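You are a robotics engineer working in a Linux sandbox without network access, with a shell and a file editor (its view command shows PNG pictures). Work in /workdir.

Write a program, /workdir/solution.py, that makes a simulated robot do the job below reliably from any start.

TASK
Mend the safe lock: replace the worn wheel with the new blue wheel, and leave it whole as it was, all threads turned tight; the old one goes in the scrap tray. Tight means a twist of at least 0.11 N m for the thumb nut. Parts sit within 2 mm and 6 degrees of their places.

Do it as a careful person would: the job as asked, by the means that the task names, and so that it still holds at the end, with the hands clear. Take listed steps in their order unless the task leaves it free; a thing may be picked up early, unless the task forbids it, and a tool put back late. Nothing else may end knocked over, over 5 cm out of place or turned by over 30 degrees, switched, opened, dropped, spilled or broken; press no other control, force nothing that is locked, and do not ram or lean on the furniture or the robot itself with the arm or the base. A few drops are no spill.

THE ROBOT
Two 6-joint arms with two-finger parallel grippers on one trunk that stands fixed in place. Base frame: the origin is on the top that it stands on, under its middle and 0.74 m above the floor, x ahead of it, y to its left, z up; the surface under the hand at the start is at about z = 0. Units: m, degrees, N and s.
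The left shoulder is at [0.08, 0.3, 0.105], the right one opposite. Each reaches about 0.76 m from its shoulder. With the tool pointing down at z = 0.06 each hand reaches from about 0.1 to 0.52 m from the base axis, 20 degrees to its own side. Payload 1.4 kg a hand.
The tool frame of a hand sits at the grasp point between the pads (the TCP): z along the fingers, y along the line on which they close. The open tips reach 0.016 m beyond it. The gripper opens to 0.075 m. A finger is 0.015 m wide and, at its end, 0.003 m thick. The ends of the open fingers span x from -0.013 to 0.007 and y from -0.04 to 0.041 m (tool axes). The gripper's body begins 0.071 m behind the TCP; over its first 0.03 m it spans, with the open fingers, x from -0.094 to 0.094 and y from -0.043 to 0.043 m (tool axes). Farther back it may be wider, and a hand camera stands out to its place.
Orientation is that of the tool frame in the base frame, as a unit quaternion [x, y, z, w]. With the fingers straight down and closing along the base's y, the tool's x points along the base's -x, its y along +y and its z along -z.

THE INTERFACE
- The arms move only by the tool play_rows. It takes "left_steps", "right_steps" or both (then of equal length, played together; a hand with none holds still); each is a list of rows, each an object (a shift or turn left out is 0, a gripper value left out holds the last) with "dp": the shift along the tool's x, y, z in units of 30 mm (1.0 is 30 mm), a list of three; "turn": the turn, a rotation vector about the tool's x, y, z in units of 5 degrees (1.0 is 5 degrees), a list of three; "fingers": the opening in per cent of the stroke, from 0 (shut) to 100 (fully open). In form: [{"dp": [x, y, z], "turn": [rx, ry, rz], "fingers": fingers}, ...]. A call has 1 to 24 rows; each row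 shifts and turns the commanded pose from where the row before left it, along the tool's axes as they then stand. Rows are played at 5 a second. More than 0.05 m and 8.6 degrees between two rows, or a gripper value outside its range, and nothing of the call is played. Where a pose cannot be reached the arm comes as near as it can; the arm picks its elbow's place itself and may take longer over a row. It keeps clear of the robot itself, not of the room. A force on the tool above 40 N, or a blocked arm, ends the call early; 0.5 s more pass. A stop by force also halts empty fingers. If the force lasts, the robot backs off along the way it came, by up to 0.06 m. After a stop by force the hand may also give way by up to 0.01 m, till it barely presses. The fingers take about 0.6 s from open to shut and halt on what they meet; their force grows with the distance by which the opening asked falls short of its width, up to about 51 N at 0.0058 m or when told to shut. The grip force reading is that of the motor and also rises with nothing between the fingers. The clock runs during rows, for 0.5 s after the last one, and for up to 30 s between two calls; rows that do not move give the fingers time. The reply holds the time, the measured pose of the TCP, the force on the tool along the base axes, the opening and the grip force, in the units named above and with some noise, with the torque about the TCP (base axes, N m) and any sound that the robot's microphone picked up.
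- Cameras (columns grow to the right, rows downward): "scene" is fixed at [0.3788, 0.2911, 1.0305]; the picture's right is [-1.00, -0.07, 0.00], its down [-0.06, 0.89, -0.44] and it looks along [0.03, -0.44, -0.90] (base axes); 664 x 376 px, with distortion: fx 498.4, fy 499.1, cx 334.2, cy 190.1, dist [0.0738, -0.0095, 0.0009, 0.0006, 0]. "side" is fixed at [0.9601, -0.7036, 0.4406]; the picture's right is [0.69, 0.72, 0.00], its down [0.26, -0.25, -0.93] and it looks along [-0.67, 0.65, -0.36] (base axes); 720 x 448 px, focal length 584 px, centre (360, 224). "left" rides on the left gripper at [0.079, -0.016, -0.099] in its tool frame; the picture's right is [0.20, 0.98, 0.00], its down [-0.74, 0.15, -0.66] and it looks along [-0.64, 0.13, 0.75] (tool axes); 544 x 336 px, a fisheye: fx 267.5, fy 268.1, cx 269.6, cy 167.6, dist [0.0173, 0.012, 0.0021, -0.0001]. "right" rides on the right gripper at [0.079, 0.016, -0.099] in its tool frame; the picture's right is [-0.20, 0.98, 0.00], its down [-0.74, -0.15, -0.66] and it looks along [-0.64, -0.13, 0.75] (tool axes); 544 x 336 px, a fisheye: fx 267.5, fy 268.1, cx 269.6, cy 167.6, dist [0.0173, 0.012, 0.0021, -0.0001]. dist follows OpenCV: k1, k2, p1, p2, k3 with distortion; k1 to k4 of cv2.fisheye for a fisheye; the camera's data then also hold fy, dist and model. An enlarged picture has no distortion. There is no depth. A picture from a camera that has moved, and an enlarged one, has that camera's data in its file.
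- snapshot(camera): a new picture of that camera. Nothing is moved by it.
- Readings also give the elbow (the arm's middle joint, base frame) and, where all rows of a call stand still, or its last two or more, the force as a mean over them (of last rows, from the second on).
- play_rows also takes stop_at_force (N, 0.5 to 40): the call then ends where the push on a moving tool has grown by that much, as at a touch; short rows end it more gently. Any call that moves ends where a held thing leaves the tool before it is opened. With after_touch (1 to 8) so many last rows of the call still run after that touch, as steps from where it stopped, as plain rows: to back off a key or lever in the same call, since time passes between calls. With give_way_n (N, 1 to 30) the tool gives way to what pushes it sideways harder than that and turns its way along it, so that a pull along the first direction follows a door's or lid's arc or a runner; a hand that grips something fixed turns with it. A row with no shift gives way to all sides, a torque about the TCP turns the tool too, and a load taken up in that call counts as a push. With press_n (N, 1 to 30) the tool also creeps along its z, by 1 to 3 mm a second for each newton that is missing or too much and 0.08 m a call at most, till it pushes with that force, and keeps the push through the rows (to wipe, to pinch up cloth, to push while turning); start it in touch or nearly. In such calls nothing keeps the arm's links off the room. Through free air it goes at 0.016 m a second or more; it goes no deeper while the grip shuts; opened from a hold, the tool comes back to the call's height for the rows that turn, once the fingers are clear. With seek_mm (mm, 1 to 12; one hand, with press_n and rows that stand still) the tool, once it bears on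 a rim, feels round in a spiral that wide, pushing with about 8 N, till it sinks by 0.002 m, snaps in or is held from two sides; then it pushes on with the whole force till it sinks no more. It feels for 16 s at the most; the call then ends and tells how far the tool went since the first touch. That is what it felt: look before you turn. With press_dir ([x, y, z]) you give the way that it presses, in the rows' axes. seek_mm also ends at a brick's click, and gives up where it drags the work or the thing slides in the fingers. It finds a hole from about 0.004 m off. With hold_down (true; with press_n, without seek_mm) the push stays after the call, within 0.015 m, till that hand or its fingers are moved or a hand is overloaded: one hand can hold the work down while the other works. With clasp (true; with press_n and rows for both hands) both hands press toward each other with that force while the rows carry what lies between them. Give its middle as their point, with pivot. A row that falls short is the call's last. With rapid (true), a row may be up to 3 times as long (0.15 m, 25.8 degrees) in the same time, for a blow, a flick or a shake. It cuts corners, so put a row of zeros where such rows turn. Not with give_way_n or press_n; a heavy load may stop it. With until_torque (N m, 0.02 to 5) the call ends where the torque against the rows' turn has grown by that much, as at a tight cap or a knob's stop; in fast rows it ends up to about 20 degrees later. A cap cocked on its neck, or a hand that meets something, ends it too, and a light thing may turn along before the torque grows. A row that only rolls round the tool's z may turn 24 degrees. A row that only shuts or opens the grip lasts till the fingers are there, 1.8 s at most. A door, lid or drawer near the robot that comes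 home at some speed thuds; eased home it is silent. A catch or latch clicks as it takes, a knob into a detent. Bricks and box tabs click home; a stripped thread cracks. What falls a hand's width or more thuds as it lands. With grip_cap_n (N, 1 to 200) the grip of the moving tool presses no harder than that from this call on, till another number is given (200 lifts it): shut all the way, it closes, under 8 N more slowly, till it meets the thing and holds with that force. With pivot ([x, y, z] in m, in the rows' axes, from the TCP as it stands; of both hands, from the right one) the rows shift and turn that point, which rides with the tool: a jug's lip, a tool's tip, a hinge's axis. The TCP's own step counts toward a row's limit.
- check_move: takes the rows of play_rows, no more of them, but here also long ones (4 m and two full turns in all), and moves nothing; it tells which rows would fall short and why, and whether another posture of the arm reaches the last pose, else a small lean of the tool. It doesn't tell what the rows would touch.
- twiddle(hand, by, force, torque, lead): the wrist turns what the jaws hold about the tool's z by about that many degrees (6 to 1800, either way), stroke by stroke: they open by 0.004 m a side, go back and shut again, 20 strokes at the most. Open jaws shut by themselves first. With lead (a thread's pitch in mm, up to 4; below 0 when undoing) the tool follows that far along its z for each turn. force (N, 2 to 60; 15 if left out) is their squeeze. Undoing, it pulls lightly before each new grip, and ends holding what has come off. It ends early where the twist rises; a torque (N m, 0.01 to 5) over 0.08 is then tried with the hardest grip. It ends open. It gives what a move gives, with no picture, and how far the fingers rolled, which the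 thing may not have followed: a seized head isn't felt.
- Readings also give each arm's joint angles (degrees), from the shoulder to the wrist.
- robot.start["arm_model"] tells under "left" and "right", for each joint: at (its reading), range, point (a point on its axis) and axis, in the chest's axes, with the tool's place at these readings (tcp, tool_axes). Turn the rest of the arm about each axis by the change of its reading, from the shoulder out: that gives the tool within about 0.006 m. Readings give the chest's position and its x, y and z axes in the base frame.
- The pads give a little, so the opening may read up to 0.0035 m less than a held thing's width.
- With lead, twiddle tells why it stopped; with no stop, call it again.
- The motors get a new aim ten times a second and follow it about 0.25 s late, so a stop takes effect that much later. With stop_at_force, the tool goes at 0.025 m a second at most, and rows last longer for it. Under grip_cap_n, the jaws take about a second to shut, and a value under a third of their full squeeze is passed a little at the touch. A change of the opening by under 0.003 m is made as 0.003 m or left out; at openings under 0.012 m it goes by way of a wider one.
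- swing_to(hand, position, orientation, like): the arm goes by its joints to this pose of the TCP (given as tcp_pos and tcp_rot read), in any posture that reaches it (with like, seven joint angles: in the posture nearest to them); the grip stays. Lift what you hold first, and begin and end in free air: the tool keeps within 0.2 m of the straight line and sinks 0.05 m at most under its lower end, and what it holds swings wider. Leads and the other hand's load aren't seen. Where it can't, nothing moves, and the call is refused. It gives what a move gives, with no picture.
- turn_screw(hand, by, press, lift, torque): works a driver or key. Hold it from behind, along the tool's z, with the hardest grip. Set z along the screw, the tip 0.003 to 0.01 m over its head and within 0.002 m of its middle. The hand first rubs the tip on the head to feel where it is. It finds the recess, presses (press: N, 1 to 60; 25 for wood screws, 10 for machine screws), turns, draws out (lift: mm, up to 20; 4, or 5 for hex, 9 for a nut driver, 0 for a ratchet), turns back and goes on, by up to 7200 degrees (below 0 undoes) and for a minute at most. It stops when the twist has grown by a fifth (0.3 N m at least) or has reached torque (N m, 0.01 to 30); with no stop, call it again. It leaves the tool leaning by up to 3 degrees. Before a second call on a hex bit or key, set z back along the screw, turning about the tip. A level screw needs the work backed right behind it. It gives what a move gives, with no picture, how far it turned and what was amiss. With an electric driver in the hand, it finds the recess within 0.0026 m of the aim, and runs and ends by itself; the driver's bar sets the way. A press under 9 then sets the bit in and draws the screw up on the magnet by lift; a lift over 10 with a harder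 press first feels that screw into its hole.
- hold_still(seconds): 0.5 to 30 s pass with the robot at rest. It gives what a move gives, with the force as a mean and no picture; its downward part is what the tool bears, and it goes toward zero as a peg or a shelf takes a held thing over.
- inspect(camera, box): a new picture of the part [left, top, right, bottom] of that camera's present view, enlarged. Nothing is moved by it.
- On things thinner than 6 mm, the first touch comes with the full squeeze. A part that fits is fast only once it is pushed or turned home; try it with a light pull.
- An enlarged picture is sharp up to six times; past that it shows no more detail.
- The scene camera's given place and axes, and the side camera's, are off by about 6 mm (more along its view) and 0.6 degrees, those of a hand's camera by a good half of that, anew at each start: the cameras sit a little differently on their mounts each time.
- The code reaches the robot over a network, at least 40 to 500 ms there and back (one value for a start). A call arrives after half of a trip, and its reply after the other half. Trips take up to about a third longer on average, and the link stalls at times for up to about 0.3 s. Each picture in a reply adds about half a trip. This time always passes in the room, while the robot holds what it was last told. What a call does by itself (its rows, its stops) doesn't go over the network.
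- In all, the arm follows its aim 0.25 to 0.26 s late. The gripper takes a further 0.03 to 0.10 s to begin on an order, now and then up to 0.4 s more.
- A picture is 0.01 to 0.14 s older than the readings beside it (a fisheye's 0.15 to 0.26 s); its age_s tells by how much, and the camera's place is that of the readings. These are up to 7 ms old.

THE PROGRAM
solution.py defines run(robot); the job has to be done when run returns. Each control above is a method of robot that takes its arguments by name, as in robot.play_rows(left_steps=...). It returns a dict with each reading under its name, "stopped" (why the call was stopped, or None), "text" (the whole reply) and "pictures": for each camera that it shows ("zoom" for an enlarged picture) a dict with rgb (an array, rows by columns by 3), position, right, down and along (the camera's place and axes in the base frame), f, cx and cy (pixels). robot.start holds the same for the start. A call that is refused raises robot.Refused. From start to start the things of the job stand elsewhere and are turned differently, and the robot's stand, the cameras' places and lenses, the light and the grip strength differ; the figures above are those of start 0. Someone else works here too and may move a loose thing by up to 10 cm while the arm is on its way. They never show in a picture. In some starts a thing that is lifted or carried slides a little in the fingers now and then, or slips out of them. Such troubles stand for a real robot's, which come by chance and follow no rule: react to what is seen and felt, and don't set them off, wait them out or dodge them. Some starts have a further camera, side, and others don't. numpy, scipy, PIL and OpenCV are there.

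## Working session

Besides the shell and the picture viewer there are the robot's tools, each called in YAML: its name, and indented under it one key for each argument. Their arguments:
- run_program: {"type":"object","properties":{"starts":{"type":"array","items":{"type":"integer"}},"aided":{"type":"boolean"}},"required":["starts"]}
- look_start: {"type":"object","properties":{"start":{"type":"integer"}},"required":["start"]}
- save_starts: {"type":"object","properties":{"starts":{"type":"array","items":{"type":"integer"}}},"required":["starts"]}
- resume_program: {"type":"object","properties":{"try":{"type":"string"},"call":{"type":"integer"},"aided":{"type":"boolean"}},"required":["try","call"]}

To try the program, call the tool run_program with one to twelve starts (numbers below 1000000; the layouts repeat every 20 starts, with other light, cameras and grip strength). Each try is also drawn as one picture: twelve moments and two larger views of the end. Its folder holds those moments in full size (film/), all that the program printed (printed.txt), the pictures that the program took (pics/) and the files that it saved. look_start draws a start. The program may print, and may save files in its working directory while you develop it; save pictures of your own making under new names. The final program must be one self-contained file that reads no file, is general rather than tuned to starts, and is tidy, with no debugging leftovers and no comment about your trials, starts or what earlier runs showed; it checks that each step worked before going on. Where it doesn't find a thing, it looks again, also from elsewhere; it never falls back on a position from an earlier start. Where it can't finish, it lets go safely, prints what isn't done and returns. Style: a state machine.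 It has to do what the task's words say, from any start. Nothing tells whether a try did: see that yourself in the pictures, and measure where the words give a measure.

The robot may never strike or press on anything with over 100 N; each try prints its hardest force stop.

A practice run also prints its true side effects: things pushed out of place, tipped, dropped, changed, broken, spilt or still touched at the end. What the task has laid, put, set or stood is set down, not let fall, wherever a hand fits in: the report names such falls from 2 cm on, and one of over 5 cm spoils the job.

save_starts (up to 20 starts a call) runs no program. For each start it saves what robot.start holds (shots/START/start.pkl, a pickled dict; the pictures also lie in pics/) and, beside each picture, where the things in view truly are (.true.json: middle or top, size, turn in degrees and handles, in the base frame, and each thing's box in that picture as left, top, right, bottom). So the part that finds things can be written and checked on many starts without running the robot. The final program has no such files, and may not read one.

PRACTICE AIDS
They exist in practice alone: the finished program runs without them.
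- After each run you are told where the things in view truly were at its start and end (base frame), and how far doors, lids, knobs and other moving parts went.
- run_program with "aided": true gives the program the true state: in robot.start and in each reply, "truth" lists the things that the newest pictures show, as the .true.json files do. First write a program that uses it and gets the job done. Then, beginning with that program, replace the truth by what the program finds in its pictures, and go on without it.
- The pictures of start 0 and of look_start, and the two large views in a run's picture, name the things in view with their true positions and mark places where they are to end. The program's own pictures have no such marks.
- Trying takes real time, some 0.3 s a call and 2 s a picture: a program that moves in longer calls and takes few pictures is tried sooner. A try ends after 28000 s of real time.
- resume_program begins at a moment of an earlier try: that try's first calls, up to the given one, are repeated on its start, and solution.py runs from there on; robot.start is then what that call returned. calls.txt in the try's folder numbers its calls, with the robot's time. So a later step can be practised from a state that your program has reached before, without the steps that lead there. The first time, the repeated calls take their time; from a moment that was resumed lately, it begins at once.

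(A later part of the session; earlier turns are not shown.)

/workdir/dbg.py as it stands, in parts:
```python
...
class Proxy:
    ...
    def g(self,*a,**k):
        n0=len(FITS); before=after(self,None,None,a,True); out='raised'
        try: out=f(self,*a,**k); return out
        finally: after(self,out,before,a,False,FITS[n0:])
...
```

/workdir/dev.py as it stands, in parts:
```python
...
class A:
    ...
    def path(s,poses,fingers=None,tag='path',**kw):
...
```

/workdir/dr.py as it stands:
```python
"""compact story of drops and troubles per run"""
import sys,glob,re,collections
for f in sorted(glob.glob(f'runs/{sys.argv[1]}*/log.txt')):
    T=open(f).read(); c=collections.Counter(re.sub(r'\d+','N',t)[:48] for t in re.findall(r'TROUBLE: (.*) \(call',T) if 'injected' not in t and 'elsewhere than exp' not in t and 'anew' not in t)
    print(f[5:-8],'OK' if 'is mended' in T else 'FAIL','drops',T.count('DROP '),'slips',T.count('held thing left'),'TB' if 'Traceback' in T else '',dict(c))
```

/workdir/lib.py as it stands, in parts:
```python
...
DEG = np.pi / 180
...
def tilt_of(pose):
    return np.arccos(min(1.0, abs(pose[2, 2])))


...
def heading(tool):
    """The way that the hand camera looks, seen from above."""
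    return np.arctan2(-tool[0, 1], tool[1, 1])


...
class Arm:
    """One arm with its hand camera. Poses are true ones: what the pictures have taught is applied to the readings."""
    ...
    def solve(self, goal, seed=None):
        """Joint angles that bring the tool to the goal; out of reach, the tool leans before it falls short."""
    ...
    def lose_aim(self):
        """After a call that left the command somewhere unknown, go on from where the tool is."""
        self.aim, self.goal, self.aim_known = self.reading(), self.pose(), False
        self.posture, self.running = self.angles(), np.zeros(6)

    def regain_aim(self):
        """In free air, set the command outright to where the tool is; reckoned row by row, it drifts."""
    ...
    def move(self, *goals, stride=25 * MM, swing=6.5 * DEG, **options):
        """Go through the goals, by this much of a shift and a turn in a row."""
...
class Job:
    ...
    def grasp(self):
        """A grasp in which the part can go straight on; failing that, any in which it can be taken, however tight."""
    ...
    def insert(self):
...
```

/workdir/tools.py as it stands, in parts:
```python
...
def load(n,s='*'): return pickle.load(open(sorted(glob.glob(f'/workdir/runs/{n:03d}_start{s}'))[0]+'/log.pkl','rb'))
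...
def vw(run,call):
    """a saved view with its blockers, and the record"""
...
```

run_program:
  starts: [261,262,263,264,267,268,269,270,260,246,275,276]
  aided: true

```text
start 261: the program ran to its end; ended at 1873 s after 1277 calls; force stops 0; side effects: none; picture: runs/059_start261/film.png
truly, at the start (base frame, m): blue wheel middle [0.25, 0.3, 0.016], turned -90.0 degrees; lock hood middle [0.3, 0.08, 0.03], turned -90.0 degrees; thumb nut middle [0.3, 0.122, 0.058], turned -90.0 degrees; thumb nut middle [0.3, 0.038, 0.058], turned -90.0 degrees; scrap top [0.27, -0.22, 0.004], turned -90.0 degrees; scrap tray middle [0.27, -0.22, 0.015], turned -90.0 degrees; leaflet middle [0.554, -0.043, 0.133], turned -80.0 degrees; relocker box middle [0.66, -0.42, 0.035], turned -90.0 degrees; dial ring box middle [0.66, 0.56, 0.055], turned -89.0 degrees
truly, at the end (base frame, m): blue wheel middle [0.3, 0.08, 0.025], turned -92.0 degrees; lock hood middle [0.3, 0.081, 0.03], turned -90.0 degrees; thumb nut middle [0.3, 0.122, 0.058], turned -166.0 degrees; thumb nut middle [0.3, 0.038, 0.058], turned -39.0 degrees; worn wheel middle [0.265, -0.203, 0.008], turned -68.0 degrees; scrap top [0.27, -0.22, 0.004], turned -90.0 degrees; scrap tray middle [0.27, -0.22, 0.015], turned -90.0 degrees; leaflet middle [0.554, -0.043, 0.133], turned -80.0 degrees; relocker box middle [0.66, -0.42, 0.035], turned -90.0 degrees
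left 0 drops 8

start 262: the program ran to its end; ended at 1821 s after 1286 calls; force stops 0; side effects: none; picture: runs/059_start262/film.png
truly, at the start (base frame, m): blue wheel middle [0.25, 0.301, 0.016], turned -95.0 degrees; lock hood middle [0.3, 0.08, 0.03], turned -90.0 degrees; thumb nut middle [0.3, 0.122, 0.058], turned -90.0 degrees; thumb nut middle [0.3, 0.038, 0.058], turned -90.0 degrees; scrap top [0.27, -0.22, 0.004], turned -90.0 degrees; scrap tray middle [0.27, -0.22, 0.015], turned -90.0 degrees; leaflet middle [0.515, 0.112, 0.133], turned -70.0 degrees; relocker box middle [0.66, -0.42, 0.035], turned -90.0 degrees; dial ring box middle [0.66, 0.56, 0.055], turned -89.0 degrees
truly, at the end (base frame, m): blue wheel middle [0.3, 0.08, 0.025], turned -90.0 degrees; lock hood middle [0.3, 0.081, 0.03], turned -90.0 degrees; thumb nut middle [0.3, 0.122, 0.058], turned -4.0 degrees; thumb nut middle [0.3, 0.038, 0.058], turned -33.0 degrees; worn wheel middle [0.268, -0.209, 0.008], turned -69.0 degrees; scrap top [0.27, -0.22, 0.004], turned -90.0 degrees; scrap tray middle [0.27, -0.22, 0.015], turned -90.0 degrees; relocker box middle [0.66, -0.42, 0.035], turned -90.0 degrees; leaflet middle [0.515, 0.112, 0.133], turned -70.0 degrees
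left 0 drops 8

start 263: the program ran to its end; ended at 3784 s after 1827 calls; force stops 0; side effects: none; picture: runs/059_start263/film.png
truly, at the start (base frame, m): blue wheel middle [0.25, 0.3, 0.016], turned -90.0 degrees; lock hood middle [0.3, 0.08, 0.03], turned -90.0 degrees; thumb nut middle [0.3, 0.122, 0.058], turned -90.0 degrees; thumb nut middle [0.3, 0.038, 0.058], turned -90.0 degrees; scrap top [0.27, -0.22, 0.004], turned -90.0 degrees; scrap tray middle [0.27, -0.22, 0.015], turned -90.0 degrees; leaflet middle [0.581, 0.097, 0.133], turned -89.0 degrees; relocker box middle [0.66, -0.42, 0.035], turned -90.0 degrees; dial ring box middle [0.66, 0.56, 0.055], turned -89.0 degrees
truly, at the end (base frame, m): 
left 5 drops 8

start 264: the program ran to its end; ended at 2291 s after 1533 calls; force stops 0; side effects: none; picture: runs/059_start264/film.png
truly, at the start (base frame, m): blue wheel middle [0.25, 0.3, 0.016], turned -90.0 degrees; lock hood middle [0.3, 0.08, 0.03], turned -90.0 degrees; thumb nut middle [0.3, 0.122, 0.058], turned -90.0 degrees; thumb nut middle [0.3, 0.038, 0.058], turned -90.0 degrees; scrap top [0.27, -0.22, 0.004], turned -90.0 degrees; leaflet middle [0.504, 0.157, 0.133], turned -85.0 degrees; scrap tray middle [0.27, -0.22, 0.015], turned -90.0 degrees; relocker box middle [0.66, -0.42, 0.035], turned -90.0 degrees; dial ring box middle [0.66, 0.56, 0.055], turned -89.0 degrees
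truly, at the end (base frame, m): blue wheel middle [0.3, 0.08, 0.025], turned -90.0 degrees; lock hood middle [0.3, 0.081, 0.03], turned -90.0 degrees; thumb nut middle [0.3, 0.122, 0.058], turned -35.0 degrees; thumb nut middle [0.3, 0.038, 0.058], turned 45.0 degrees; worn wheel middle [0.263, -0.202, 0.008], turned -67.0 degrees; scrap top [0.27, -0.22, 0.004], turned -90.0 degrees; leaflet middle [0.504, 0.157, 0.133], turned -85.0 degrees; scrap tray middle [0.27, -0.22, 0.015], turned -90.0 degrees; relocker box middle [0.66, -0.42, 0.035], turned -90.0 degrees
left 0 drops 8

start 267: the program ran to its end; ended at 1865 s after 1413 calls; force stops 0; side effects: none; picture: runs/059_start267/film.png
truly, at the start (base frame, m): blue wheel middle [0.25, 0.3, 0.016], turned -90.0 degrees; lock hood middle [0.3, 0.08, 0.03], turned -90.0 degrees; thumb nut middle [0.3, 0.122, 0.058], turned -90.0 degrees; thumb nut middle [0.3, 0.038, 0.058], turned -90.0 degrees; scrap top [0.27, -0.22, 0.004], turned -90.0 degrees; scrap tray middle [0.27, -0.22, 0.015], turned -90.0 degrees; leaflet middle [0.568, 0.126, 0.133], turned -74.0 degrees; relocker box middle [0.66, -0.42, 0.035], turned -90.0 degrees; dial ring box middle [0.66, 0.56, 0.055], turned -89.0 degrees
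truly, at the end (base frame, m): blue wheel middle [0.3, 0.08, 0.025], turned -90.0 degrees; lock hood middle [0.3, 0.08, 0.03], turned -90.0 degrees; thumb nut middle [0.3, 0.122, 0.058], turned -34.0 degrees; thumb nut middle [0.3, 0.038, 0.058], turned -38.0 degrees; worn wheel middle [0.264, -0.206, 0.008], turned -68.0 degrees; scrap top [0.27, -0.22, 0.004], turned -90.0 degrees; scrap tray middle [0.27, -0.22, 0.015], turned -90.0 degrees; leaflet middle [0.568, 0.126, 0.133], turned -74.0 degrees; relocker box middle [0.66, -0.42, 0.035], turned -90.0 degrees
left 0 drops 8

start 268: the program ran to its end; ended at 1545 s after 1062 calls; force stops 0; side effects: none; picture: runs/059_start268/film.png
truly, at the start (base frame, m): blue wheel middle [0.25, 0.3, 0.016], turned -90.0 degrees; lock hood middle [0.3, 0.08, 0.03], turned -90.0 degrees; thumb nut middle [0.3, 0.122, 0.058], turned -90.0 degrees; thumb nut middle [0.3, 0.038, 0.058], turned -90.0 degrees; scrap top [0.27, -0.22, 0.004], turned -90.0 degrees; leaflet middle [0.532, 0.163, 0.133], turned -99.0 degrees; scrap tray middle [0.27, -0.22, 0.015], turned -90.0 degrees; relocker box middle [0.66, -0.42, 0.035], turned -90.0 degrees; dial ring box middle [0.66, 0.56, 0.055], turned -89.0 degrees
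truly, at the end (base frame, m): blue wheel middle [0.3, 0.08, 0.025], turned -90.0 degrees; lock hood middle [0.3, 0.08, 0.03], turned -90.0 degrees; thumb nut middle [0.3, 0.122, 0.058], turned -51.0 degrees; thumb nut middle [0.3, 0.038, 0.058], turned -49.0 degrees; worn wheel middle [0.263, -0.204, 0.008], turned -69.0 degrees; scrap top [0.27, -0.22, 0.004], turned -90.0 degrees; scrap tray middle [0.27, -0.22, 0.015], turned -90.0 degrees; leaflet middle [0.532, 0.163, 0.133], turned -99.0 degrees; relocker box middle [0.66, -0.42, 0.035], turned -90.0 degrees
left 0 drops 2

start 269: the program ran to its end; ended at 2026 s after 1278 calls; force stops 0; side effects: none; picture: runs/059_start269/film.png
truly, at the start (base frame, m): blue wheel middle [0.25, 0.3, 0.016], turned -90.0 degrees; lock hood middle [0.3, 0.08, 0.03], turned -90.0 degrees; thumb nut middle [0.3, 0.122, 0.058], turned -90.0 degrees; thumb nut middle [0.3, 0.038, 0.058], turned -90.0 degrees; scrap top [0.27, -0.22, 0.004], turned -90.0 degrees; scrap tray middle [0.27, -0.22, 0.015], turned -90.0 degrees; relocker box middle [0.66, -0.42, 0.035], turned -90.0 degrees; leaflet middle [0.626, 0.044, 0.133], turned -93.0 degrees; dial ring box middle [0.66, 0.56, 0.055], turned -89.0 degrees
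truly, at the end (base frame, m): blue wheel middle [0.3, 0.08, 0.025], turned -92.0 degrees; lock hood middle [0.3, 0.081, 0.03], turned -90.0 degrees; thumb nut middle [0.3, 0.122, 0.058], turned -120.0 degrees; thumb nut middle [0.3, 0.038, 0.058], turned 0.0 degrees; worn wheel middle [0.26, -0.201, 0.008], turned -149.0 degrees; scrap top [0.27, -0.22, 0.004], turned -90.0 degrees; scrap tray middle [0.27, -0.22, 0.015], turned -90.0 degrees; relocker box middle [0.66, -0.42, 0.035], turned -90.0 degrees; leaflet middle [0.626, 0.044, 0.133], turned -93.0 degrees
left 0 drops 7

start 270: the program ran to its end; ended at 1342 s after 1059 calls; force stops 0; side effects: none; picture: runs/059_start270/film.png
truly, at the start (base frame, m): blue wheel middle [0.25, 0.3, 0.016], turned -90.0 degrees; lock hood middle [0.3, 0.08, 0.03], turned -90.0 degrees; thumb nut middle [0.3, 0.122, 0.058], turned -90.0 degrees; thumb nut middle [0.3, 0.038, 0.058], turned -90.0 degrees; scrap top [0.27, -0.22, 0.004], turned -90.0 degrees; scrap tray middle [0.27, -0.22, 0.015], turned -90.0 degrees; relocker box middle [0.66, -0.42, 0.035], turned -90.0 degrees; leaflet middle [0.618, 0.025, 0.133], turned -99.0 degrees; dial ring box middle [0.66, 0.56, 0.055], turned -89.0 degrees
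truly, at the end (base frame, m): green wheel middle [0.3, 0.08, 0.014], turned -90.0 degrees; wheel spacer middle [0.3, 0.08, 0.019], turned -90.0 degrees; blue wheel middle [0.3, 0.08, 0.025], turned -170.0 degrees; wheel spacer middle [0.282, 0.128, 0.021], turned -157.0 degrees; red wheel middle [0.11, -0.107, 0.004], turned -90.0 degrees; drive cam middle [0.284, -0.056, 0.004], turned -90.0 degrees; lock hood middle [0.173, 0.056, 0.022], turned -90.0 degrees; thumb nut middle [0.22, 0.142, 0.007], turned -10.0 degrees; thumb nut middle [0.302, 0.209, 0.007], turned -12.0 degrees; worn wheel middle [0.263, -0.203, 0.008], turned -69.0 degrees; scrap top [0.27, -0.22, 0.004], turned -90.0 degrees; scrap tray middle [0.27, -0.22, 0.015], turned -90.0 degrees; leaflet middle [0.618, 0.025, 0.133], turned -99.0 degrees; relocker box middle [0.66, -0.42, 0.035], turned -90.0 degrees
left 8 drops 6

start 260: the program ran to its end; ended at 1522 s after 1457 calls; force stops 0; side effects: none; picture: runs/059_start260/film.png
truly, at the start (base frame, m): blue wheel middle [0.15, -0.1, 0.016], turned 0.0 degrees; lock hood middle [0.37, -0.05, 0.03], turned 0.0 degrees; thumb nut middle [0.328, -0.05, 0.058], turned 0.0 degrees; thumb nut middle [0.412, -0.05, 0.058], turned 0.0 degrees; scrap top [0.67, -0.08, 0.004], turned 0.0 degrees; leaflet middle [0.374, 0.134, 0.133], turned -8.0 degrees; scrap tray middle [0.67, -0.08, 0.015], turned 0.0 degrees
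truly, at the end (base frame, m): green wheel middle [0.37, -0.05, 0.014], turned 0.0 degrees; blue wheel middle [0.37, -0.05, 0.025], turned 0.0 degrees; wheel spacer middle [0.37, -0.05, 0.031], turned 2.0 degrees; red wheel middle [0.352, -0.116, 0.008], turned -44.0 degrees; drive cam middle [0.246, -0.122, 0.004], turned 0.0 degrees; lock hood middle [0.373, -0.196, 0.022], turned 0.0 degrees; thumb nut middle [0.3, -0.136, 0.007], turned 86.0 degrees; thumb nut middle [0.458, -0.148, 0.007], turned -27.0 degrees; worn wheel middle [0.656, -0.087, 0.008], turned 20.0 degrees; scrap top [0.67, -0.08, 0.004], turned 0.0 degrees; leaflet middle [0.374, 0.134, 0.133], turned -8.0 degrees; scrap tray middle [0.67, -0.08, 0.015], turned 0.0 degrees
left 7 drops 7

start 246: the program ran to its end; ended at 2017 s after 1230 calls; force stops 0; side effects: none; picture: runs/059_start246/film.png
truly, at the start (base frame, m): blue wheel middle [0.1, -0.05, 0.016], turned 0.0 degrees; lock hood middle [0.32, 0.0, 0.03], turned 0.0 degrees; thumb nut middle [0.278, 0.0, 0.058], turned 0.0 degrees; thumb nut middle [0.362, 0.0, 0.058], turned 0.0 degrees; scrap top [0.62, -0.03, 0.004], turned 0.0 degrees; leaflet middle [0.434, 0.201, 0.133], turned 14.0 degrees; scrap tray middle [0.62, -0.03, 0.015], turned 0.0 degrees
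truly, at the end (base frame, m): blue wheel middle [0.32, 0.0, 0.025], turned 0.0 degrees; lock hood middle [0.321, 0.0, 0.03], turned 0.0 degrees; thumb nut middle [0.278, 0.0, 0.058], turned 86.0 degrees; thumb nut middle [0.362, 0.0, 0.058], turned 89.0 degrees; worn wheel middle [0.605, -0.04, 0.008], turned 27.0 degrees; scrap top [0.62, -0.03, 0.004], turned 0.0 degrees; leaflet middle [0.434, 0.201, 0.133], turned 14.0 degrees; scrap tray middle [0.62, -0.03, 0.015], turned 0.0 degrees
left 0 drops 4

start 275: the program ran to its end; ended at 370 s after 276 calls; force stops 0; side effects: none; picture: runs/059_start275/film.png
truly, at the start (base frame, m): blue wheel middle [0.53, 0.389, 0.016], turned -135.0 degrees; lock hood middle [0.41, 0.198, 0.03], turned -135.0 degrees; thumb nut middle [0.44, 0.228, 0.058], turned -135.0 degrees; thumb nut middle [0.38, 0.168, 0.058], turned -135.0 degrees; scrap top [0.177, 0.007, 0.004], turned -135.0 degrees; relocker box middle [0.311, -0.41, 0.035], turned -135.0 degrees; leaflet middle [0.626, 0.041, 0.133], turned -155.0 degrees; scrap tray middle [0.177, 0.007, 0.015], turned -135.0 degrees
truly, at the end (base frame, m): blue wheel middle [0.53, 0.389, 0.016], turned -135.0 degrees; lock hood middle [0.41, 0.198, 0.03], turned -135.0 degrees; thumb nut middle [0.303, 0.275, 0.013], turned 85.0 degrees; thumb nut middle [0.38, 0.168, 0.058], turned -135.0 degrees; scrap top [0.177, 0.007, 0.004], turned -135.0 degrees; relocker box middle [0.311, -0.41, 0.035], turned -135.0 degrees; scrap tray middle [0.177, 0.007, 0.015], turned -135.0 degrees; leaflet middle [0.626, 0.041, 0.133], turned -155.0 degrees
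left 17 drops 2

start 276: the program ran to its end; ended at 1890 s after 1371 calls; force stops 0; side effects: none; picture: runs/059_start276/film.png
truly, at the start (base frame, m): blue wheel middle [0.53, 0.389, 0.016], turned -135.0 degrees; lock hood middle [0.41, 0.198, 0.03], turned -135.0 degrees; thumb nut middle [0.44, 0.228, 0.058], turned -135.0 degrees; thumb nut middle [0.38, 0.168, 0.058], turned -135.0 degrees; scrap top [0.177, 0.007, 0.004], turned -135.0 degrees; relocker box middle [0.311, -0.41, 0.035], turned -135.0 degrees; leaflet middle [0.593, 0.109, 0.133], turned -143.0 degrees; scrap tray middle [0.177, 0.007, 0.015], turned -135.0 degrees
truly, at the end (base frame, m): blue wheel middle [0.41, 0.198, 0.025], turned -134.0 degrees; lock hood middle [0.41, 0.198, 0.03], turned -135.0 degrees; thumb nut middle [0.44, 0.228, 0.058], turned 148.0 degrees; thumb nut middle [0.38, 0.168, 0.058], turned -86.0 degrees; worn wheel middle [0.174, 0.02, 0.008], turned 108.0 degrees; scrap top [0.177, 0.007, 0.004], turned -135.0 degrees; relocker box middle [0.311, -0.41, 0.035], turned -135.0 degrees; scrap tray middle [0.177, 0.007, 0.015], turned -135.0 degrees; leaflet middle [0.593, 0.109, 0.133], turned -143.0 degrees
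left 0 drops 8
```

```bash
cd /workdir; python3 dr.py 059 | cut -c1-420; for s in 263 270 260 275; do echo == $s; n=$(grep -n "DROP " runs/059_start$s/log.txt | tail -1 | cut -d: -f1); sed -n "$((n)),\$p" runs/059_start$s/log.txt | grep -v -E '^\[recover|^$' | head -16 | cut -c1-190; done
```

```text
059_start246 OK drops 4 slips 2  {'the arm ended N mm from its aim: stopped in row ': 2}
059_start260 FAIL drops 7 slips 0  {}
059_start261 OK drops 8 slips 0  {'the arm ended N mm from its aim: it could not fo': 1}
059_start262 OK drops 8 slips 2  {'the arm ended N mm from its aim: stopped in row ': 2}
059_start263 FAIL drops 8 slips 2  {'the arm ended N mm from its aim: stopped in row ': 2, 'the notch of the red wheel lies elsewhere than t': 1, 'the arm ended N mm from its aim: it could not fo': 1}
059_start264 OK drops 8 slips 0  {'the spacer is not seen in its place': 1}
059_start267 OK drops 8 slips 0  {'the blue wheel sits N.N mm and -N.N degrees off': 1, 'the blue wheel is turned otherwise than thought': 1}
059_start268 OK drops 2 slips 1  {'the arm ended N mm from its aim: stopped in row ': 1}
059_start269 OK drops 7 slips 0  {'the fingers cannot get at the hood on its side': 1}
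059_start270 FAIL drops 6 slips 0  {'the spacer is not where it was laid': 1, 'the fingers missed the spacer': 10}
059_start275 FAIL drops 2 slips 1  {'the arm ended N mm from its aim: stopped in row ': 1, 'the arm ended N mm from its aim: it could not fo': 16}
059_start276 OK drops 8 slips 2  {'the arm ended N mm from its aim: stopped in row ': 2}
== 263
DROP hood insert [292.5  70.2  74.5]
TROUBLE: injected drop (call 1802)
[find_part hood] t=3706 call=1805 cpu=1607
    see hood Arm False 0.44/58  [253.8  88.5  44.1]  #1814
    see hood Arm False 0.44/58  [255.8  87.6  41.9]  #1815
    see its side Arm False 0.64/85x8  [257.   74.8  23.4]  #1816
    see hood Arm False 0.54/83x4  [262.   92.3  42.6]  #1817
    see hood Arm False 0.53/78x4  [264.2  91.5  42. ]  #1818
    see its side Arm False 0.62/80x8  [262.6  74.6  17.3]  #1819
    see hood Arm True 0.77/103x12  [290.6  75.6  24. ] y-87.5 t33 d [-0.   0.5  0.2]  #1826
TROUBLE: the hood lay elsewhere than expected (call 1826)
END t 3763.6 calls 1826
== 270
DROP spacer insert [291.7  72.7  59.9]
TROUBLE: injected drop (call 738)
[find_part spacer] t=1025 call=741 cpu=56
    see spacer Arm False 0.65/51  [291.2  81.9  41.4] <wheel  [300.  80.  19.] y-90.0 t0> <wheel  [282. 128.  21.] y-157.0 t90> #744
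    see spacer Arm False 0.61/48  [291.2  81.8  41.2] <wheel  [300.  80.  19.] y-90.0 t0> <wheel  [282. 128.  21.] y-157.0 t90> #745
    see spacer Arm False 0.27/19  [276.6 -17.3  34.9]  #746
    see spacer Arm False 0.72/71x4  [290.8  83.7  44.7] <wheel  [300.  80.  19.] y-90.0 t0> <wheel  [282. 128.  21.] y-157.0 t90> #747
    see spacer Arm False 0.73/72x4  [290.8  83.6  44.3] <wheel  [300.  80.  19.] y-90.0 t0> <wheel  [282. 128.  21.] y-157.0 t90> #748
    see spacer Arm False 0.58/38x4  [276.4 -10.1  49.5]  #749
    see spacer Sce False 0.51/48  [350.4 -28.8   1.5]  #751
    see spacer Sce False 0.38/35  [354.9 -17.4   2.1]  #752
    see spacer Arm False 0.54/42  [286.3  80.4  37.9] <wheel  [282. 128.  21.] y-157.0 t90> #758
    see spacer Arm False 0.46/45  [280.9  84.8  49.8] <wheel  [282. 128.  21.] y-157.0 t90> #759
    see spacer Arm False 0.67/66x4  [282.5  83.5  44.5] <wheel  [282. 128.  21.] y-157.0 t90> #760
    see spacer Arm False 0.68/67x4  [283.   83.1  43.5] <wheel  [282. 128.  21.] y-157.0 t90> #761
    see spacer Arm False 0.41/40x4  [273.6  82.5  60. ] <wheel  [282. 128.  21.] y-157.0 t90> #762
== 260
DROP red wheel insert [380.  -50.   54.9]
TROUBLE: injected drop (call 766)
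[find_part red wheel] t=1112 call=769 cpu=54
    see red wheel Arm False 0.23/37  [ 366.9 -117.1    1.4] <red wh [ 352. -116.    8.] y-44.0 t11> #772
    see red wheel Arm False 0.23/37  [ 367.1 -117.2    1.1] <red wh [ 352. -116.    8.] y-44.0 t11> #773
    see red wheel Arm False 0.23/38  [ 367.7 -117.3    0.4] <red wh [ 352. -116.    8.] y-44.0 t11> #774
    see red wheel Arm True 0.97/169x4 n-47.5 [ 364.5 -115.7    4. ] y-43.9 t12 d [-0.4 -0.2  0.1] <red wh [ 352. -116.    8.] y-44.0 t11> #775
TROUBLE: the red wheel lay elsewhere than expected (call 775)
[approach red wheel] t=1123 call=778 cpu=59
    see red wheel Arm True 0.97/149x4 n0.0 [ 359.9 -114.3    2.3] y-43.8 t11 d [-4.7  1.4 -1.8] <red wh [ 352. -116.    8.] y-44.0 t11> #809
[pick red wheel] t=1136 call=809 cpu=60
    see red wheel Arm False 1.00/9x4  [ 359.9 -114.3    2.3] <red wh [ 352. -116.    8.] y-44.0 t11> #832
[find_part red wheel] t=1147 call=832 cpu=61
    see red wheel Arm False 0.38/59  [ 359.6 -112.8    2.6] <red wh [ 352. -116.    8.] y-44.0 t11> #835
    see red wheel Arm False 0.40/63  [ 359.6 -112.5    2.4] <red wh [ 352. -116.    8.] y-44.0 t11> #836
    see red wheel Arm False 0.37/58  [ 359.6 -112.5    2.4] <red wh [ 352. -116.    8.] y-44.0 t11> #837
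== 275
DROP outer thumb nut lay_aside [355.5 262.2   5.1]
    lower [8.2 6. ] short raised at [355.4 262.2   5.1] F [0.6, -0.3, 0.8]
TROUBLE: injected drop (call 184)
[find_part outer thumb nut] t=268 call=187 cpu=15
    see outer thu Arm True 0.91/125x8  [350.8 263.5  -0.6] y-135.4 t0 d [ 0.  -0.2 -0.2] <thumb  [346. 260.   7.] y122.0 t0> <thumb  [380. 168.  58.] y-135.0 t0> #190
TROUBLE: the outer thumb nut lay elsewhere than expected (call 190)
[approach outer thumb nut] t=277 call=193 cpu=21
    see outer thu Arm True 0.94/129x8  [351.1 263.7  -0.5] y-135.4 t0 d [0.3 0.2 0. ] <thumb  [346. 260.   7.] y122.0 t0> <thumb  [380. 168.  58.] y-135.0 t0> #195
[pick outer thumb nut] t=277 call=195 cpu=22
    see outer thu Arm True 0.95/129x8  [351.2 262.3  -0.1] y-135.4 t0 d [ 0.1 -1.4  0.5] <thumb  [346. 260.   7.] y122.0 t0> <thumb  [380. 168.  58.] y-135.0 t0> #198
    grip 14.9 23.7 tips [351.4 261.9   4.2] h 44 tilt 0 F [-0.7, -0.3, 0.6]
TROUBLE: the arm ended 47 mm from its aim: stopped in row 6 (left hand): the held thing left the tool; the commanded pose is now the measured one (call 204)
[find_part outer thumb nut] t=297 call=207 cpu=23
    see its head Arm True 0.89/158x8  [371.5 297.3  -0.1] y0.0 t0 d [ 0.6  0.8 -1.4]  #210
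TROUBLE: the thumb nut on its head lay elsewhere than expected (call 210)
[approach thumb nut on its head] t=305 call=213 cpu=28
```

```bash
cd /workdir; echo == 275; sed -n '/t=305 call=213/,$p' runs/059_start275/log.txt | grep -v -E '^\[recover|^$' | head -26 | cut -c1-210; echo == 260;  sed -n '/t=1123 call=778/,$p' runs/059_start260/log.txt | grep -v -E '^$' | grep -v "False" | head -20 | cut -c1-210; tail -4 runs/059_start260/log.txt | cut -c1-200; sed -n '779,832p' runs/059_start260/calls.txt | awk '{print $4}' | uniq -c | tr '\n' ' '
```

```text
== 275
[approach thumb nut on its head] t=305 call=213 cpu=28
    see its head Arm True 0.90/140x8  [369.4 296.4  -1.3] y0.0 t0 d [-2.  -0.9 -1.2]  #219
[pick thumb nut on its head] t=310 call=219 cpu=29
    see its head Arm True 0.96/143x8  [369.6 295.9  -1. ] y0.0 t0 d [ 0.1 -0.5  0.3]  #223
    grip 59.1 23.7 tips [368.1 293.1   6.3] h 60 tilt 34 F [0.8, -0.6, -1.0]
    held 1.00/113  [ 1.3  0.2 -1.2 -0.2 -1.4 -0.1] #232
[tip thumb nut on its head] t=327 call=232 cpu=30
    lower [5.1 5. ] short 0.2 at [319.6 279.7  13.1] F [-1.8, 0.0, 2.4]
   ! 245 {'left hand out of reach, approached as far as the arm can': "row 5 (row 5: the arm would meet the robot's body; short by 0.007 m and 0.0 degrees)"}
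TROUBLE: the arm ended 29 mm from its aim: it could not follow (call 245)
   ! 247 {'left hand out of reach, approached as far as the arm can': "row 1 (row 1: the arm would meet the robot's body; short by 0.015 m and 1.0 degrees)"}
TROUBLE: the arm ended 28 mm from its aim: it could not follow (call 247)
   ! 249 {'left hand out of reach, approached as far as the arm can': "row 1 (row 1: the arm would meet the robot's body; short by 0.013 m and 1.0 degrees)"}
TROUBLE: the arm ended 27 mm from its aim: it could not follow (call 249)
   ! 251 {'left hand out of reach, approached as far as the arm can': "row 1 (row 1: the arm would meet the robot's body; short by 0.013 m and 1.0 degrees)"}
TROUBLE: the arm ended 26 mm from its aim: it could not follow (call 251)
   ! 253 {'left hand out of reach, approached as far as the arm can': "row 1 (row 1: the arm would meet the robot's body; short by 0.014 m and 1.0 degrees)"}
TROUBLE: the arm ended 26 mm from its aim: it could not follow (call 253)
   ! 255 {'left hand out of reach, approached as far as the arm can': "row 1 (row 1: the arm would meet the robot's body; short by 0.015 m and 1.0 degrees)"}
TROUBLE: the arm ended 27 mm from its aim: it could not follow (call 255)
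   ! 257 {'left hand out of reach, approached as far as the arm can': "row 1 (row 1: the arm would meet the robot's body; short by 0.014 m and 1.0 degrees)"}
TROUBLE: the arm ended 27 mm from its aim: it could not follow (call 257)
   ! 259 {'left hand out of reach, approached as far as the arm can': "row 1 (row 1: the arm would meet the robot's body; short by 0.014 m and 1.0 degrees)"}
TROUBLE: the arm ended 26 mm from its aim: it could not follow (call 259)
   ! 261 {'left hand out of reach, approached as far as the arm can': "row 1 (row 1: the arm would meet the robot's body; short by 0.013 m and 1.0 degrees)"}
TROUBLE: the arm ended 26 mm from its aim: it could not follow (call 261)
== 260
[approach red wheel] t=1123 call=778 cpu=59
    see red wheel Arm True 0.97/149x4 n0.0 [ 359.9 -114.3    2.3] y-43.8 t11 d [-4.7  1.4 -1.8] <red wh [ 352. -116.    8.] y-44.0 t11> #809
[pick red wheel] t=1136 call=809 cpu=60
[find_part red wheel] t=1147 call=832 cpu=61
    see red wheel Arm True 0.98/151x4 n1.0 [ 359.7 -114.     2.4] y-44.0 t11 d [ 0.1 -0.2  0.1] <red wh [ 352. -116.    8.] y-44.0 t11> #838
TROUBLE: the red wheel lay elsewhere than expected (call 838)
[recover red wheel] t=1150 call=838 cpu=66
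[approach red wheel] t=1159 call=841 cpu=66
    see red wheel Arm True 0.97/151x4 n0.5 [ 358.6 -112.7    1.7] y-43.5 t11 d [-1.1  1.3 -0.7] <red wh [ 352. -116.    8.] y-44.0 t11> #862
[pick red wheel] t=1165 call=862 cpu=67
[find_part red wheel] t=1174 call=878 cpu=67
    see red wheel Arm True 0.98/152x4 n0.0 [ 359.9 -114.3    2.4] y-43.7 t11 d [ 0.1 -0.3  0.1] <red wh [ 352. -116.    8.] y-44.0 t11> #883
TROUBLE: the red wheel lay elsewhere than expected (call 883)
[recover red wheel] t=1177 call=883 cpu=72
[approach red wheel] t=1186 call=886 cpu=72
    see red wheel Arm True 0.97/153x4 n0.0 [ 358.9 -113.     1.8] y-43.7 t11 d [-1.   1.4 -0.6] <red wh [ 352. -116.    8.] y-44.0 t11> #909
[pick red wheel] t=1193 call=909 cpu=73
[find_part red wheel] t=1201 call=925 cpu=74
    see red wheel Arm True 0.98/153x4 n2.5 [ 359.5 -113.8    2.7] y-43.8 t11 d [ 0.  -0.9  0.6] <red wh [ 352. -116.    8.] y-44.0 t11> #930
TROUBLE: the red wheel lay elsewhere than expected (call 930)
    see red wheel Arm True 1.00/157x4 n-2.5 [ 360.2 -113.6    2.5] y-43.9 t12 d [-0.1 -0.3  0. ] <red wh [ 352. -116.    8.] y-44.0 t11> #1456
TROUBLE: the red wheel lay elsewhere than expected (call 1456)
END t 1514.6 calls 1456
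<green  [370. -50.  14.] y0.0 t0> <blue w [370. -50.  25.] y0.0 t0> <wheel  [370. -50.  31.] y2.0 t0> <red wh [ 352. -116.    8.] y-44.0 t11> <drive  [ 246. -122.    4.] y0.0 t0> <lock h [ 373. -196. 
     26 check_move       1 play_rows       1 swing_to       2 play_rows       1 inspect      20 check_move       2 play_rows       1 inspect 
```

```bash
cd /workdir; echo == 263; grep -n -E "DROP|TROUBLE|^\[(tip|insert|lay_aside)|: fitted" runs/059_start263/log.txt | tail -42 | cut -c1-130
```

```text
== 263
275:TROUBLE: the red wheel lay elsewhere than expected (call 908)
282:TROUBLE: the arm ended 36 mm from its aim: stopped in row 6 (left hand): the held thing left the tool; the commanded pose is n
288:TROUBLE: the red wheel lay elsewhere than expected (call 951)
296:TROUBLE: the notch of the red wheel lies elsewhere than thought (call 1009)
298:[lay_aside red wheel] t=1525 call=1011 cpu=272
302:TROUBLE: the red wheel has to be taken anew (call 1023)
310:[insert red wheel] t=1571 call=1042 cpu=275
319:red wheel: fitted
325:TROUBLE: the arm ended 21 mm from its aim: stopped in row 9 (left hand): the held thing left the tool; the commanded pose is n
329:TROUBLE: the drive cam lay elsewhere than expected (call 1087)
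337:[insert drive cam] t=1665 call=1111 cpu=283
346:drive cam: fitted
353:[insert hood] t=1718 call=1146 cpu=288
354:DROP hood insert [264.   36.6  78.2]
355:TROUBLE: injected drop (call 1151)
363:TROUBLE: the hood lay elsewhere than expected (call 1179)
371:TROUBLE: the hood lay elsewhere than expected (call 1211)
380:TROUBLE: the hood lay elsewhere than expected (call 1244)
390:TROUBLE: the hood lay elsewhere than expected (call 1278)
400:TROUBLE: the hood lay elsewhere than expected (call 1312)
410:TROUBLE: the hood lay elsewhere than expected (call 1346)
421:TROUBLE: the hood lay elsewhere than expected (call 1381)
431:TROUBLE: the hood lay elsewhere than expected (call 1415)
441:TROUBLE: the hood lay elsewhere than expected (call 1449)
453:TROUBLE: the hood on its side lay elsewhere than expected (call 1498)
461:[tip hood on its side] t=2994 call=1523 cpu=1216
465:TROUBLE: the hood lay elsewhere than expected (call 1544)
472:DROP hood pick [ 131.9 -100.3   57.1]
473:TROUBLE: injected drop (call 1566)
496:TROUBLE: the hood on its side lay elsewhere than expected (call 1654)
504:[tip hood on its side] t=3407 call=1675 cpu=1459
506:TROUBLE: the arm ended 16 mm from its aim: it could not follow (call 1681)
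508:[tip hood on its side] t=3417 call=1683 cpu=1459
512:TROUBLE: the hood lay elsewhere than expected (call 1705)
520:[insert hood] t=3478 call=1719 cpu=1475
522:DROP hood insert [290.5  71.   81.8]
523:TROUBLE: injected drop (call 1727)
535:TROUBLE: the hood lay elsewhere than expected (call 1772)
543:[insert hood] t=3688 call=1790 cpu=1607
547:DROP hood insert [292.5  70.2  74.5]
548:TROUBLE: injected drop (call 1802)
558:TROUBLE: the hood lay elsewhere than expected (call 1826)
```

```bash
cd /workdir; sed -n '354,380p;441,470p;504,507p' runs/059_start263/log.txt | grep -v -E '^\[recover|^$' | cut -c1-200; cat > t76.py <<'E'
import dbg,tools,cv2,numpy as np,glob,sys
from lib import *
ims=[]
for a in sys.argv[1:]:
    r,c=a.split(':'); cs=sorted(int(f.split('/')[-1][:-4]) for f in glob.glob(f'runs/{r}*/vw/*.pkl')); c=min(cs,key=lambda k:abs(k-int(c)))
    v,d=tools.vw(r,c); im=cv2.resize(v.image.astype(np.uint8),(440,440)); cv2.putText(im,f'{r[-3:]}:{c}',(4,16),0,.55,(255,255,0),1); ims.append(im)
while len(ims)%3: ims.append(ims[0]*0)
cv2.imwrite('v/m.png',np.vstack([np.hstack(ims[i:i+3]) for i in range(0,len(ims),3)])[...,::-1])
E
rm -f v/m.png; python3 t76.py 059_start263:1156 059_start263:1179 059_start263:1186 059_start260:809 059_start260:832 059_start270:743
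```

```text
DROP hood insert [264.   36.6  78.2]
TROUBLE: injected drop (call 1151)
[find_part hood] t=1727 call=1154 cpu=288
    see hood Arm False 0.45/42  [209.5   4.6   5.9] <lock h [210.  28.  37.] y-109.0 t90> #1163
    see hood Arm False 0.44/41  [209.6   4.    5.4] <lock h [210.  28.  37.] y-109.0 t90> #1164
    see hood Arm False 0.43/40  [209.7   5.2   6.8] <lock h [210.  28.  37.] y-109.0 t90> #1165
    see hood Arm False 0.46/57  [285.1 111.8  46.7] <lock h [210.  28.  37.] y-109.0 t90> #1178
    see hood Arm True 0.85/66x12  [187.3 -14.4   0.3] y-108.4 t17 d [ 0.1  0.2 -0.1] <lock h [210.  28.  37.] y-109.0 t90> #1179
TROUBLE: the hood lay elsewhere than expected (call 1179)
[approach hood] t=1838 call=1182 cpu=375
    see hood Arm False 0.18/29x4  [187.3 -14.4   0.3] <lock h [210.  28.  37.] y-109.0 t90> #1188
[find_part hood] t=1843 call=1188 cpu=375
    see hood Arm False 0.44/43  [209.7   4.1   5.5] <lock h [210.  28.  37.] y-109.0 t90> #1197
    see hood Arm False 0.62/56  [189.9  -1.1   0.6] <lock h [210.  28.  37.] y-109.0 t90> #1210
    see hood Arm True 0.88/72x12  [185.9 -15.4  -4.2] y-108.7 t11 d [-0.1 -0.3 -0.3] <lock h [210.  28.  37.] y-109.0 t90> #1211
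TROUBLE: the hood lay elsewhere than expected (call 1211)
[approach hood] t=1959 call=1214 cpu=466
    see hood Arm False 0.31/41x4  [185.9 -15.4  -4.2] <lock h [210.  28.  37.] y-109.0 t90> #1220
[find_part hood] t=1964 call=1220 cpu=466
    see hood Arm False 0.45/42  [209.7   4.2   5.7] <lock h [210.  28.  37.] y-109.0 t90> #1229
    see hood Arm False 0.44/42x4  [209.9   2.6   4.1] <lock h [210.  28.  37.] y-109.0 t90> #1230
    see hood Arm False 0.59/53  [189.7  -1.5   0.4] <lock h [210.  28.  37.] y-109.0 t90> #1243
    see hood Arm True 0.88/72x12  [186.6 -15.5  -3.5] y-108.6 t13 d [-0.1 -0.3  0.1] <lock h [210.  28.  37.] y-109.0 t90> #1244
TROUBLE: the hood lay elsewhere than expected (call 1244)
TROUBLE: the hood lay elsewhere than expected (call 1449)
[approach hood] t=2776 call=1452 cpu=1074
    see hood Arm False 0.31/41x4  [187.1 -15.1  -3.8] <lock h [210.  28.  37.] y-109.0 t90> #1458
[find_part hood] t=2781 call=1458 cpu=1074
    see hood Arm False 0.43/42  [209.7   4.1   5.6] <lock h [210.  28.  37.] y-109.0 t90> #1467
    see hood Arm False 0.45/44x4  [209.6   2.9   4.2] <lock h [210.  28.  37.] y-109.0 t90> #1468
    see hood Arm False 0.59/53  [189.5  -2.2  -0. ] <lock h [210.  28.  37.] y-109.0 t90> #1481
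    see hood Arm False 0.57/52  [191.5   3.7   4.3] <lock h [210.  28.  37.] y-109.0 t90> #1482
    see hood Arm False 0.55/51x4  [190.2  12.6   4.4] <lock h [210.  28.  37.] y-109.0 t90> #1483
    see its side Arm False 0.69/29x8  [157.8 -26.1   1.1] <lock h [210.  28.  37.] y-109.0 t90> #1484
    see its side Arm True 0.87/100x12  [204.2  22.7   8.2] y71.5 t9 d [-0.4 -0.1 -0.2] <lock h [210.  28.  37.] y-109.0 t90> #1498
TROUBLE: the hood on its side lay elsewhere than expected (call 1498)
[approach hood on its side] t=2964 call=1501 cpu=1212
    see its side Arm True 0.80/127x12  [205.1  22.3  11.2] y70.9 t9 d [ 0.9 -0.4  3. ] <lock h [210.  28.  37.] y-109.0 t90> #1508
[pick hood on its side] t=2969 call=1508 cpu=1214
    see its side Arm True 0.82/129x12  [206.1  22.3  10.7] y71.2 t9 d [ 1.  -0.  -0.4] <lock h [210.  28.  37.] y-109.0 t90> #1513
    grip 50.7 43.2 tips [204.3  16.6  54.9] h -109 tilt 9 F [-1.0, 0.5, -0.7]
    held 0.78/95x26  [ 0.1 -0.4 -1.   0.8 -0.5  0.3] #1523
[tip hood on its side] t=2994 call=1523 cpu=1216
    lower [4.4 5. ] short 2.3 at [ 138.2 -139.5   24.1] F [0.9, -0.4, 2.2]
[find_part hood on its side] t=3023 call=1541 cpu=1216
    see hood Arm True 0.99/144x6  [131.  -99.1   4.4] y-171.5 t0 d [ 0.  -0.3  0.1]  #1544
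TROUBLE: the hood lay elsewhere than expected (call 1544)
[approach hood] t=3032 call=1547 cpu=1222
    see hood Arm True 0.99/180x6  [ 129.7 -101.2    6.3] y-171.5 t0 d [-1.3 -2.2  1.9]  #1554
[pick hood] t=3042 call=1554 cpu=1223
    see hood Arm True 0.99/180x6  [ 131.  -101.1    5.8] y-171.2 t0 d [ 1.4  0.1 -0.5]  #1558
[tip hood on its side] t=3407 call=1675 cpu=1459
   ! 1681 {'left hand out of reach, approached as far as the arm can': "row 20 (row 20: the arm would meet the robot's body; short by 0.002 m and 5.0 degrees)"}
TROUBLE: the arm ended 16 mm from its aim: it could not follow (call 1681)
```

View /workdir/v/m.png

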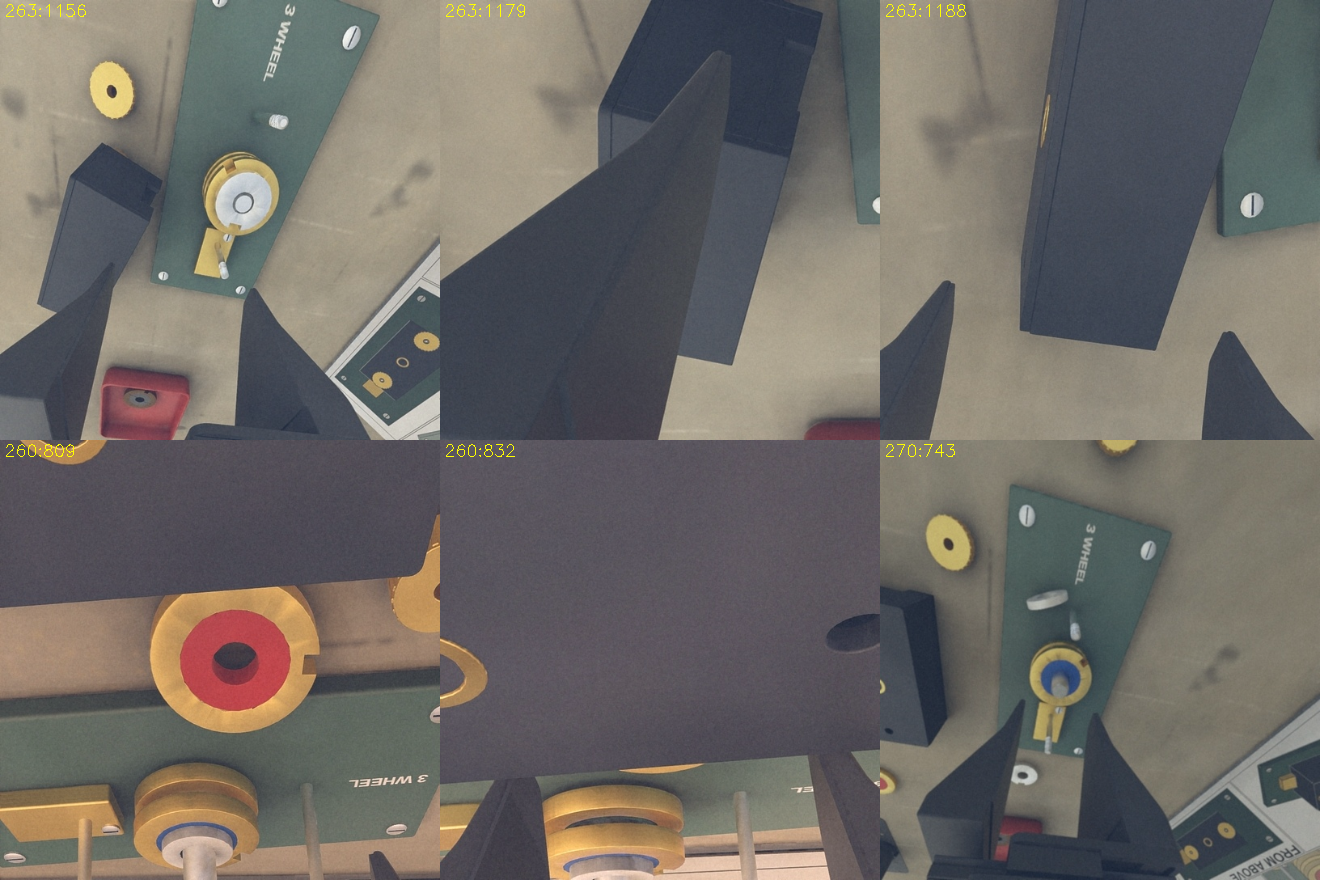

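```bash
cd /workdir; grep -n -E "True|grip|TROUBLE|lower|^\[(lay|ins)" runs/059_start270/log.txt | awk -F: -v n=$(grep -n "DROP " runs/059_start270/log.txt | tail -1 | cut -d: -f1) '$1>n' | head -24 | cut -c1-150
cat > solution.py <<'E'
import sys,os,pickle; sys.path.insert(0,'/workdir')
import dbg,lib,re
from lib import *
def run(robot):
    job,name,n=pickle.load(open('/workdir/runs/059_start260/st/778.pkl','rb')); a=job.arm; goal=a.goal
    for arm in job.arms: arm.robot=robot
    a.reply=robot.start; a.lose_aim(); a.regain_aim(); a.move(goal)
    cm=robot.check_move
    class R:
        Refused=robot.Refused
        def check_move(s,**k):
            o=cm(**k); print({k:str(v)[:230] for k,v in o.items() if 'short' in k}); return o
    a.robot=R(); f0=Arm.fouls_robot
    def f(a,g):
        print(round(heading(g)/DEG),round(tilt_of(g)/DEG),'z',(g[:3,2]).round(2),'q',(a.solve(g)[0]/DEG).round(),end=' '); return f0(a,g)
    Arm.fouls_robot=f
    print('from',a.posture/DEG); job.hand.setbacks=0; g=job.grasp()
E
```

```text
225:TROUBLE: injected drop (call 738)
264:    see spacer Arm True 0.85/83x4  [273.  124.5  16.6] y-88.4 t7 d [-0.2  0.4  0.4] <wheel  [282. 128.  21.] y-157.0 t90> #817
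265:TROUBLE: the spacer lay elsewhere than expected (call 817)
270:    see spacer Arm True 0.85/83  [289.   74.6  48.6] y-88.4 t0 d [0.1 0.1 0.9] <wheel  [300.  80.  19.] y-90.0 t0> <wheel  [282. 128.  21.] y-157.
271:TROUBLE: the spacer lay elsewhere than expected (call 829)
274:    see spacer Arm True 0.68/56  [284.6  75.5  41.4] y-88.4 t0 d [-4.5  0.9 -7.2] <wheel  [282. 128.  21.] y-157.0 t90> #837
281:    see spacer Arm True 0.78/70x4  [282.3  77.2  44.5] y-90.3 t8 d [-0.4  0.  -0.4] <wheel  [282. 128.  21.] y-157.0 t90> #846
282:TROUBLE: the spacer lay elsewhere than expected (call 846)
285:    see spacer Arm True 0.81/79x4  [282.5  78.1  45.9] y-90.4 t8 d [0.2 0.9 1.4] <wheel  [282. 128.  21.] y-157.0 t90> #854
287:    see spacer Arm True 0.84/69x4  [282.7  77.6  43.1] y-90.4 t9 d [ 0.2 -0.6 -2.8] <wheel  [282. 128.  21.] y-157.0 t90> #858
288:    grip 16.8 11.7 tips [281.8  77.4  42.6] h -24 tilt 9 F [0.5, 0.4, 0.1]
289:TROUBLE: the fingers missed the spacer (call 862)
292:    see spacer Arm True 0.80/78x4  [283.4  72.9  45.8] y-89.8 t8 d [ 0.7 -4.7  2.7] <wheel  [300.  80.  19.] y-90.0 t0> <wheel  [282. 128.  21.] y
298:    see spacer Arm True 0.86/72x4  [301.2  80.5  43.6] y-90.2 t8 d [0.4 0.3 0.6] <wheel  [300.  80.  19.] y-90.0 t0> <wheel  [282. 128.  21.] y-15
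299:TROUBLE: the spacer lay elsewhere than expected (call 883)
302:    see spacer Arm True 0.78/76x4  [300.9  78.   46.9] y-90.2 t8 d [-0.3 -2.5  3.2] <wheel  [300.  80.  19.] y-90.0 t0> <wheel  [282. 128.  21.] y
304:    see spacer Arm True 0.78/69x4  [301.1  78.3  44. ] y-90.2 t8 d [ 0.2  0.4 -2.8] <wheel  [300.  80.  19.] y-90.0 t0> <wheel  [282. 128.  21.] y
305:    grip 22.6 11.7 tips [299.6  78.5  42.6] h -150 tilt 8 F [0.5, -0.2, -0.2]
306:TROUBLE: the fingers missed the spacer (call 904)
309:    see spacer Arm True 0.83/81x4  [301.5  79.2  47.1] y-90.2 t8 d [0.4 0.9 3. ] <wheel  [300.  80.  19.] y-90.0 t0> <wheel  [282. 128.  21.] y-15
311:    see spacer Arm True 0.78/69x4  [301.2  78.5  44.4] y-90.2 t8 d [-0.3 -0.7 -2.7] <wheel  [300.  80.  19.] y-90.0 t0> <wheel  [282. 128.  21.] y
312:    grip 12.9 11.9 tips [301.1  79.4  42.8] h -150 tilt 8 F [-0.6, 1.0, 0.6]
313:TROUBLE: the fingers missed the spacer (call 918)
316:    see spacer Arm True 0.81/79x4  [300.5  77.9  46.9] y-90.2 t8 d [-0.8 -0.6  2.5] <wheel  [300.  80.  19.] y-90.0 t0> <wheel  [282. 128.  21.] y
```

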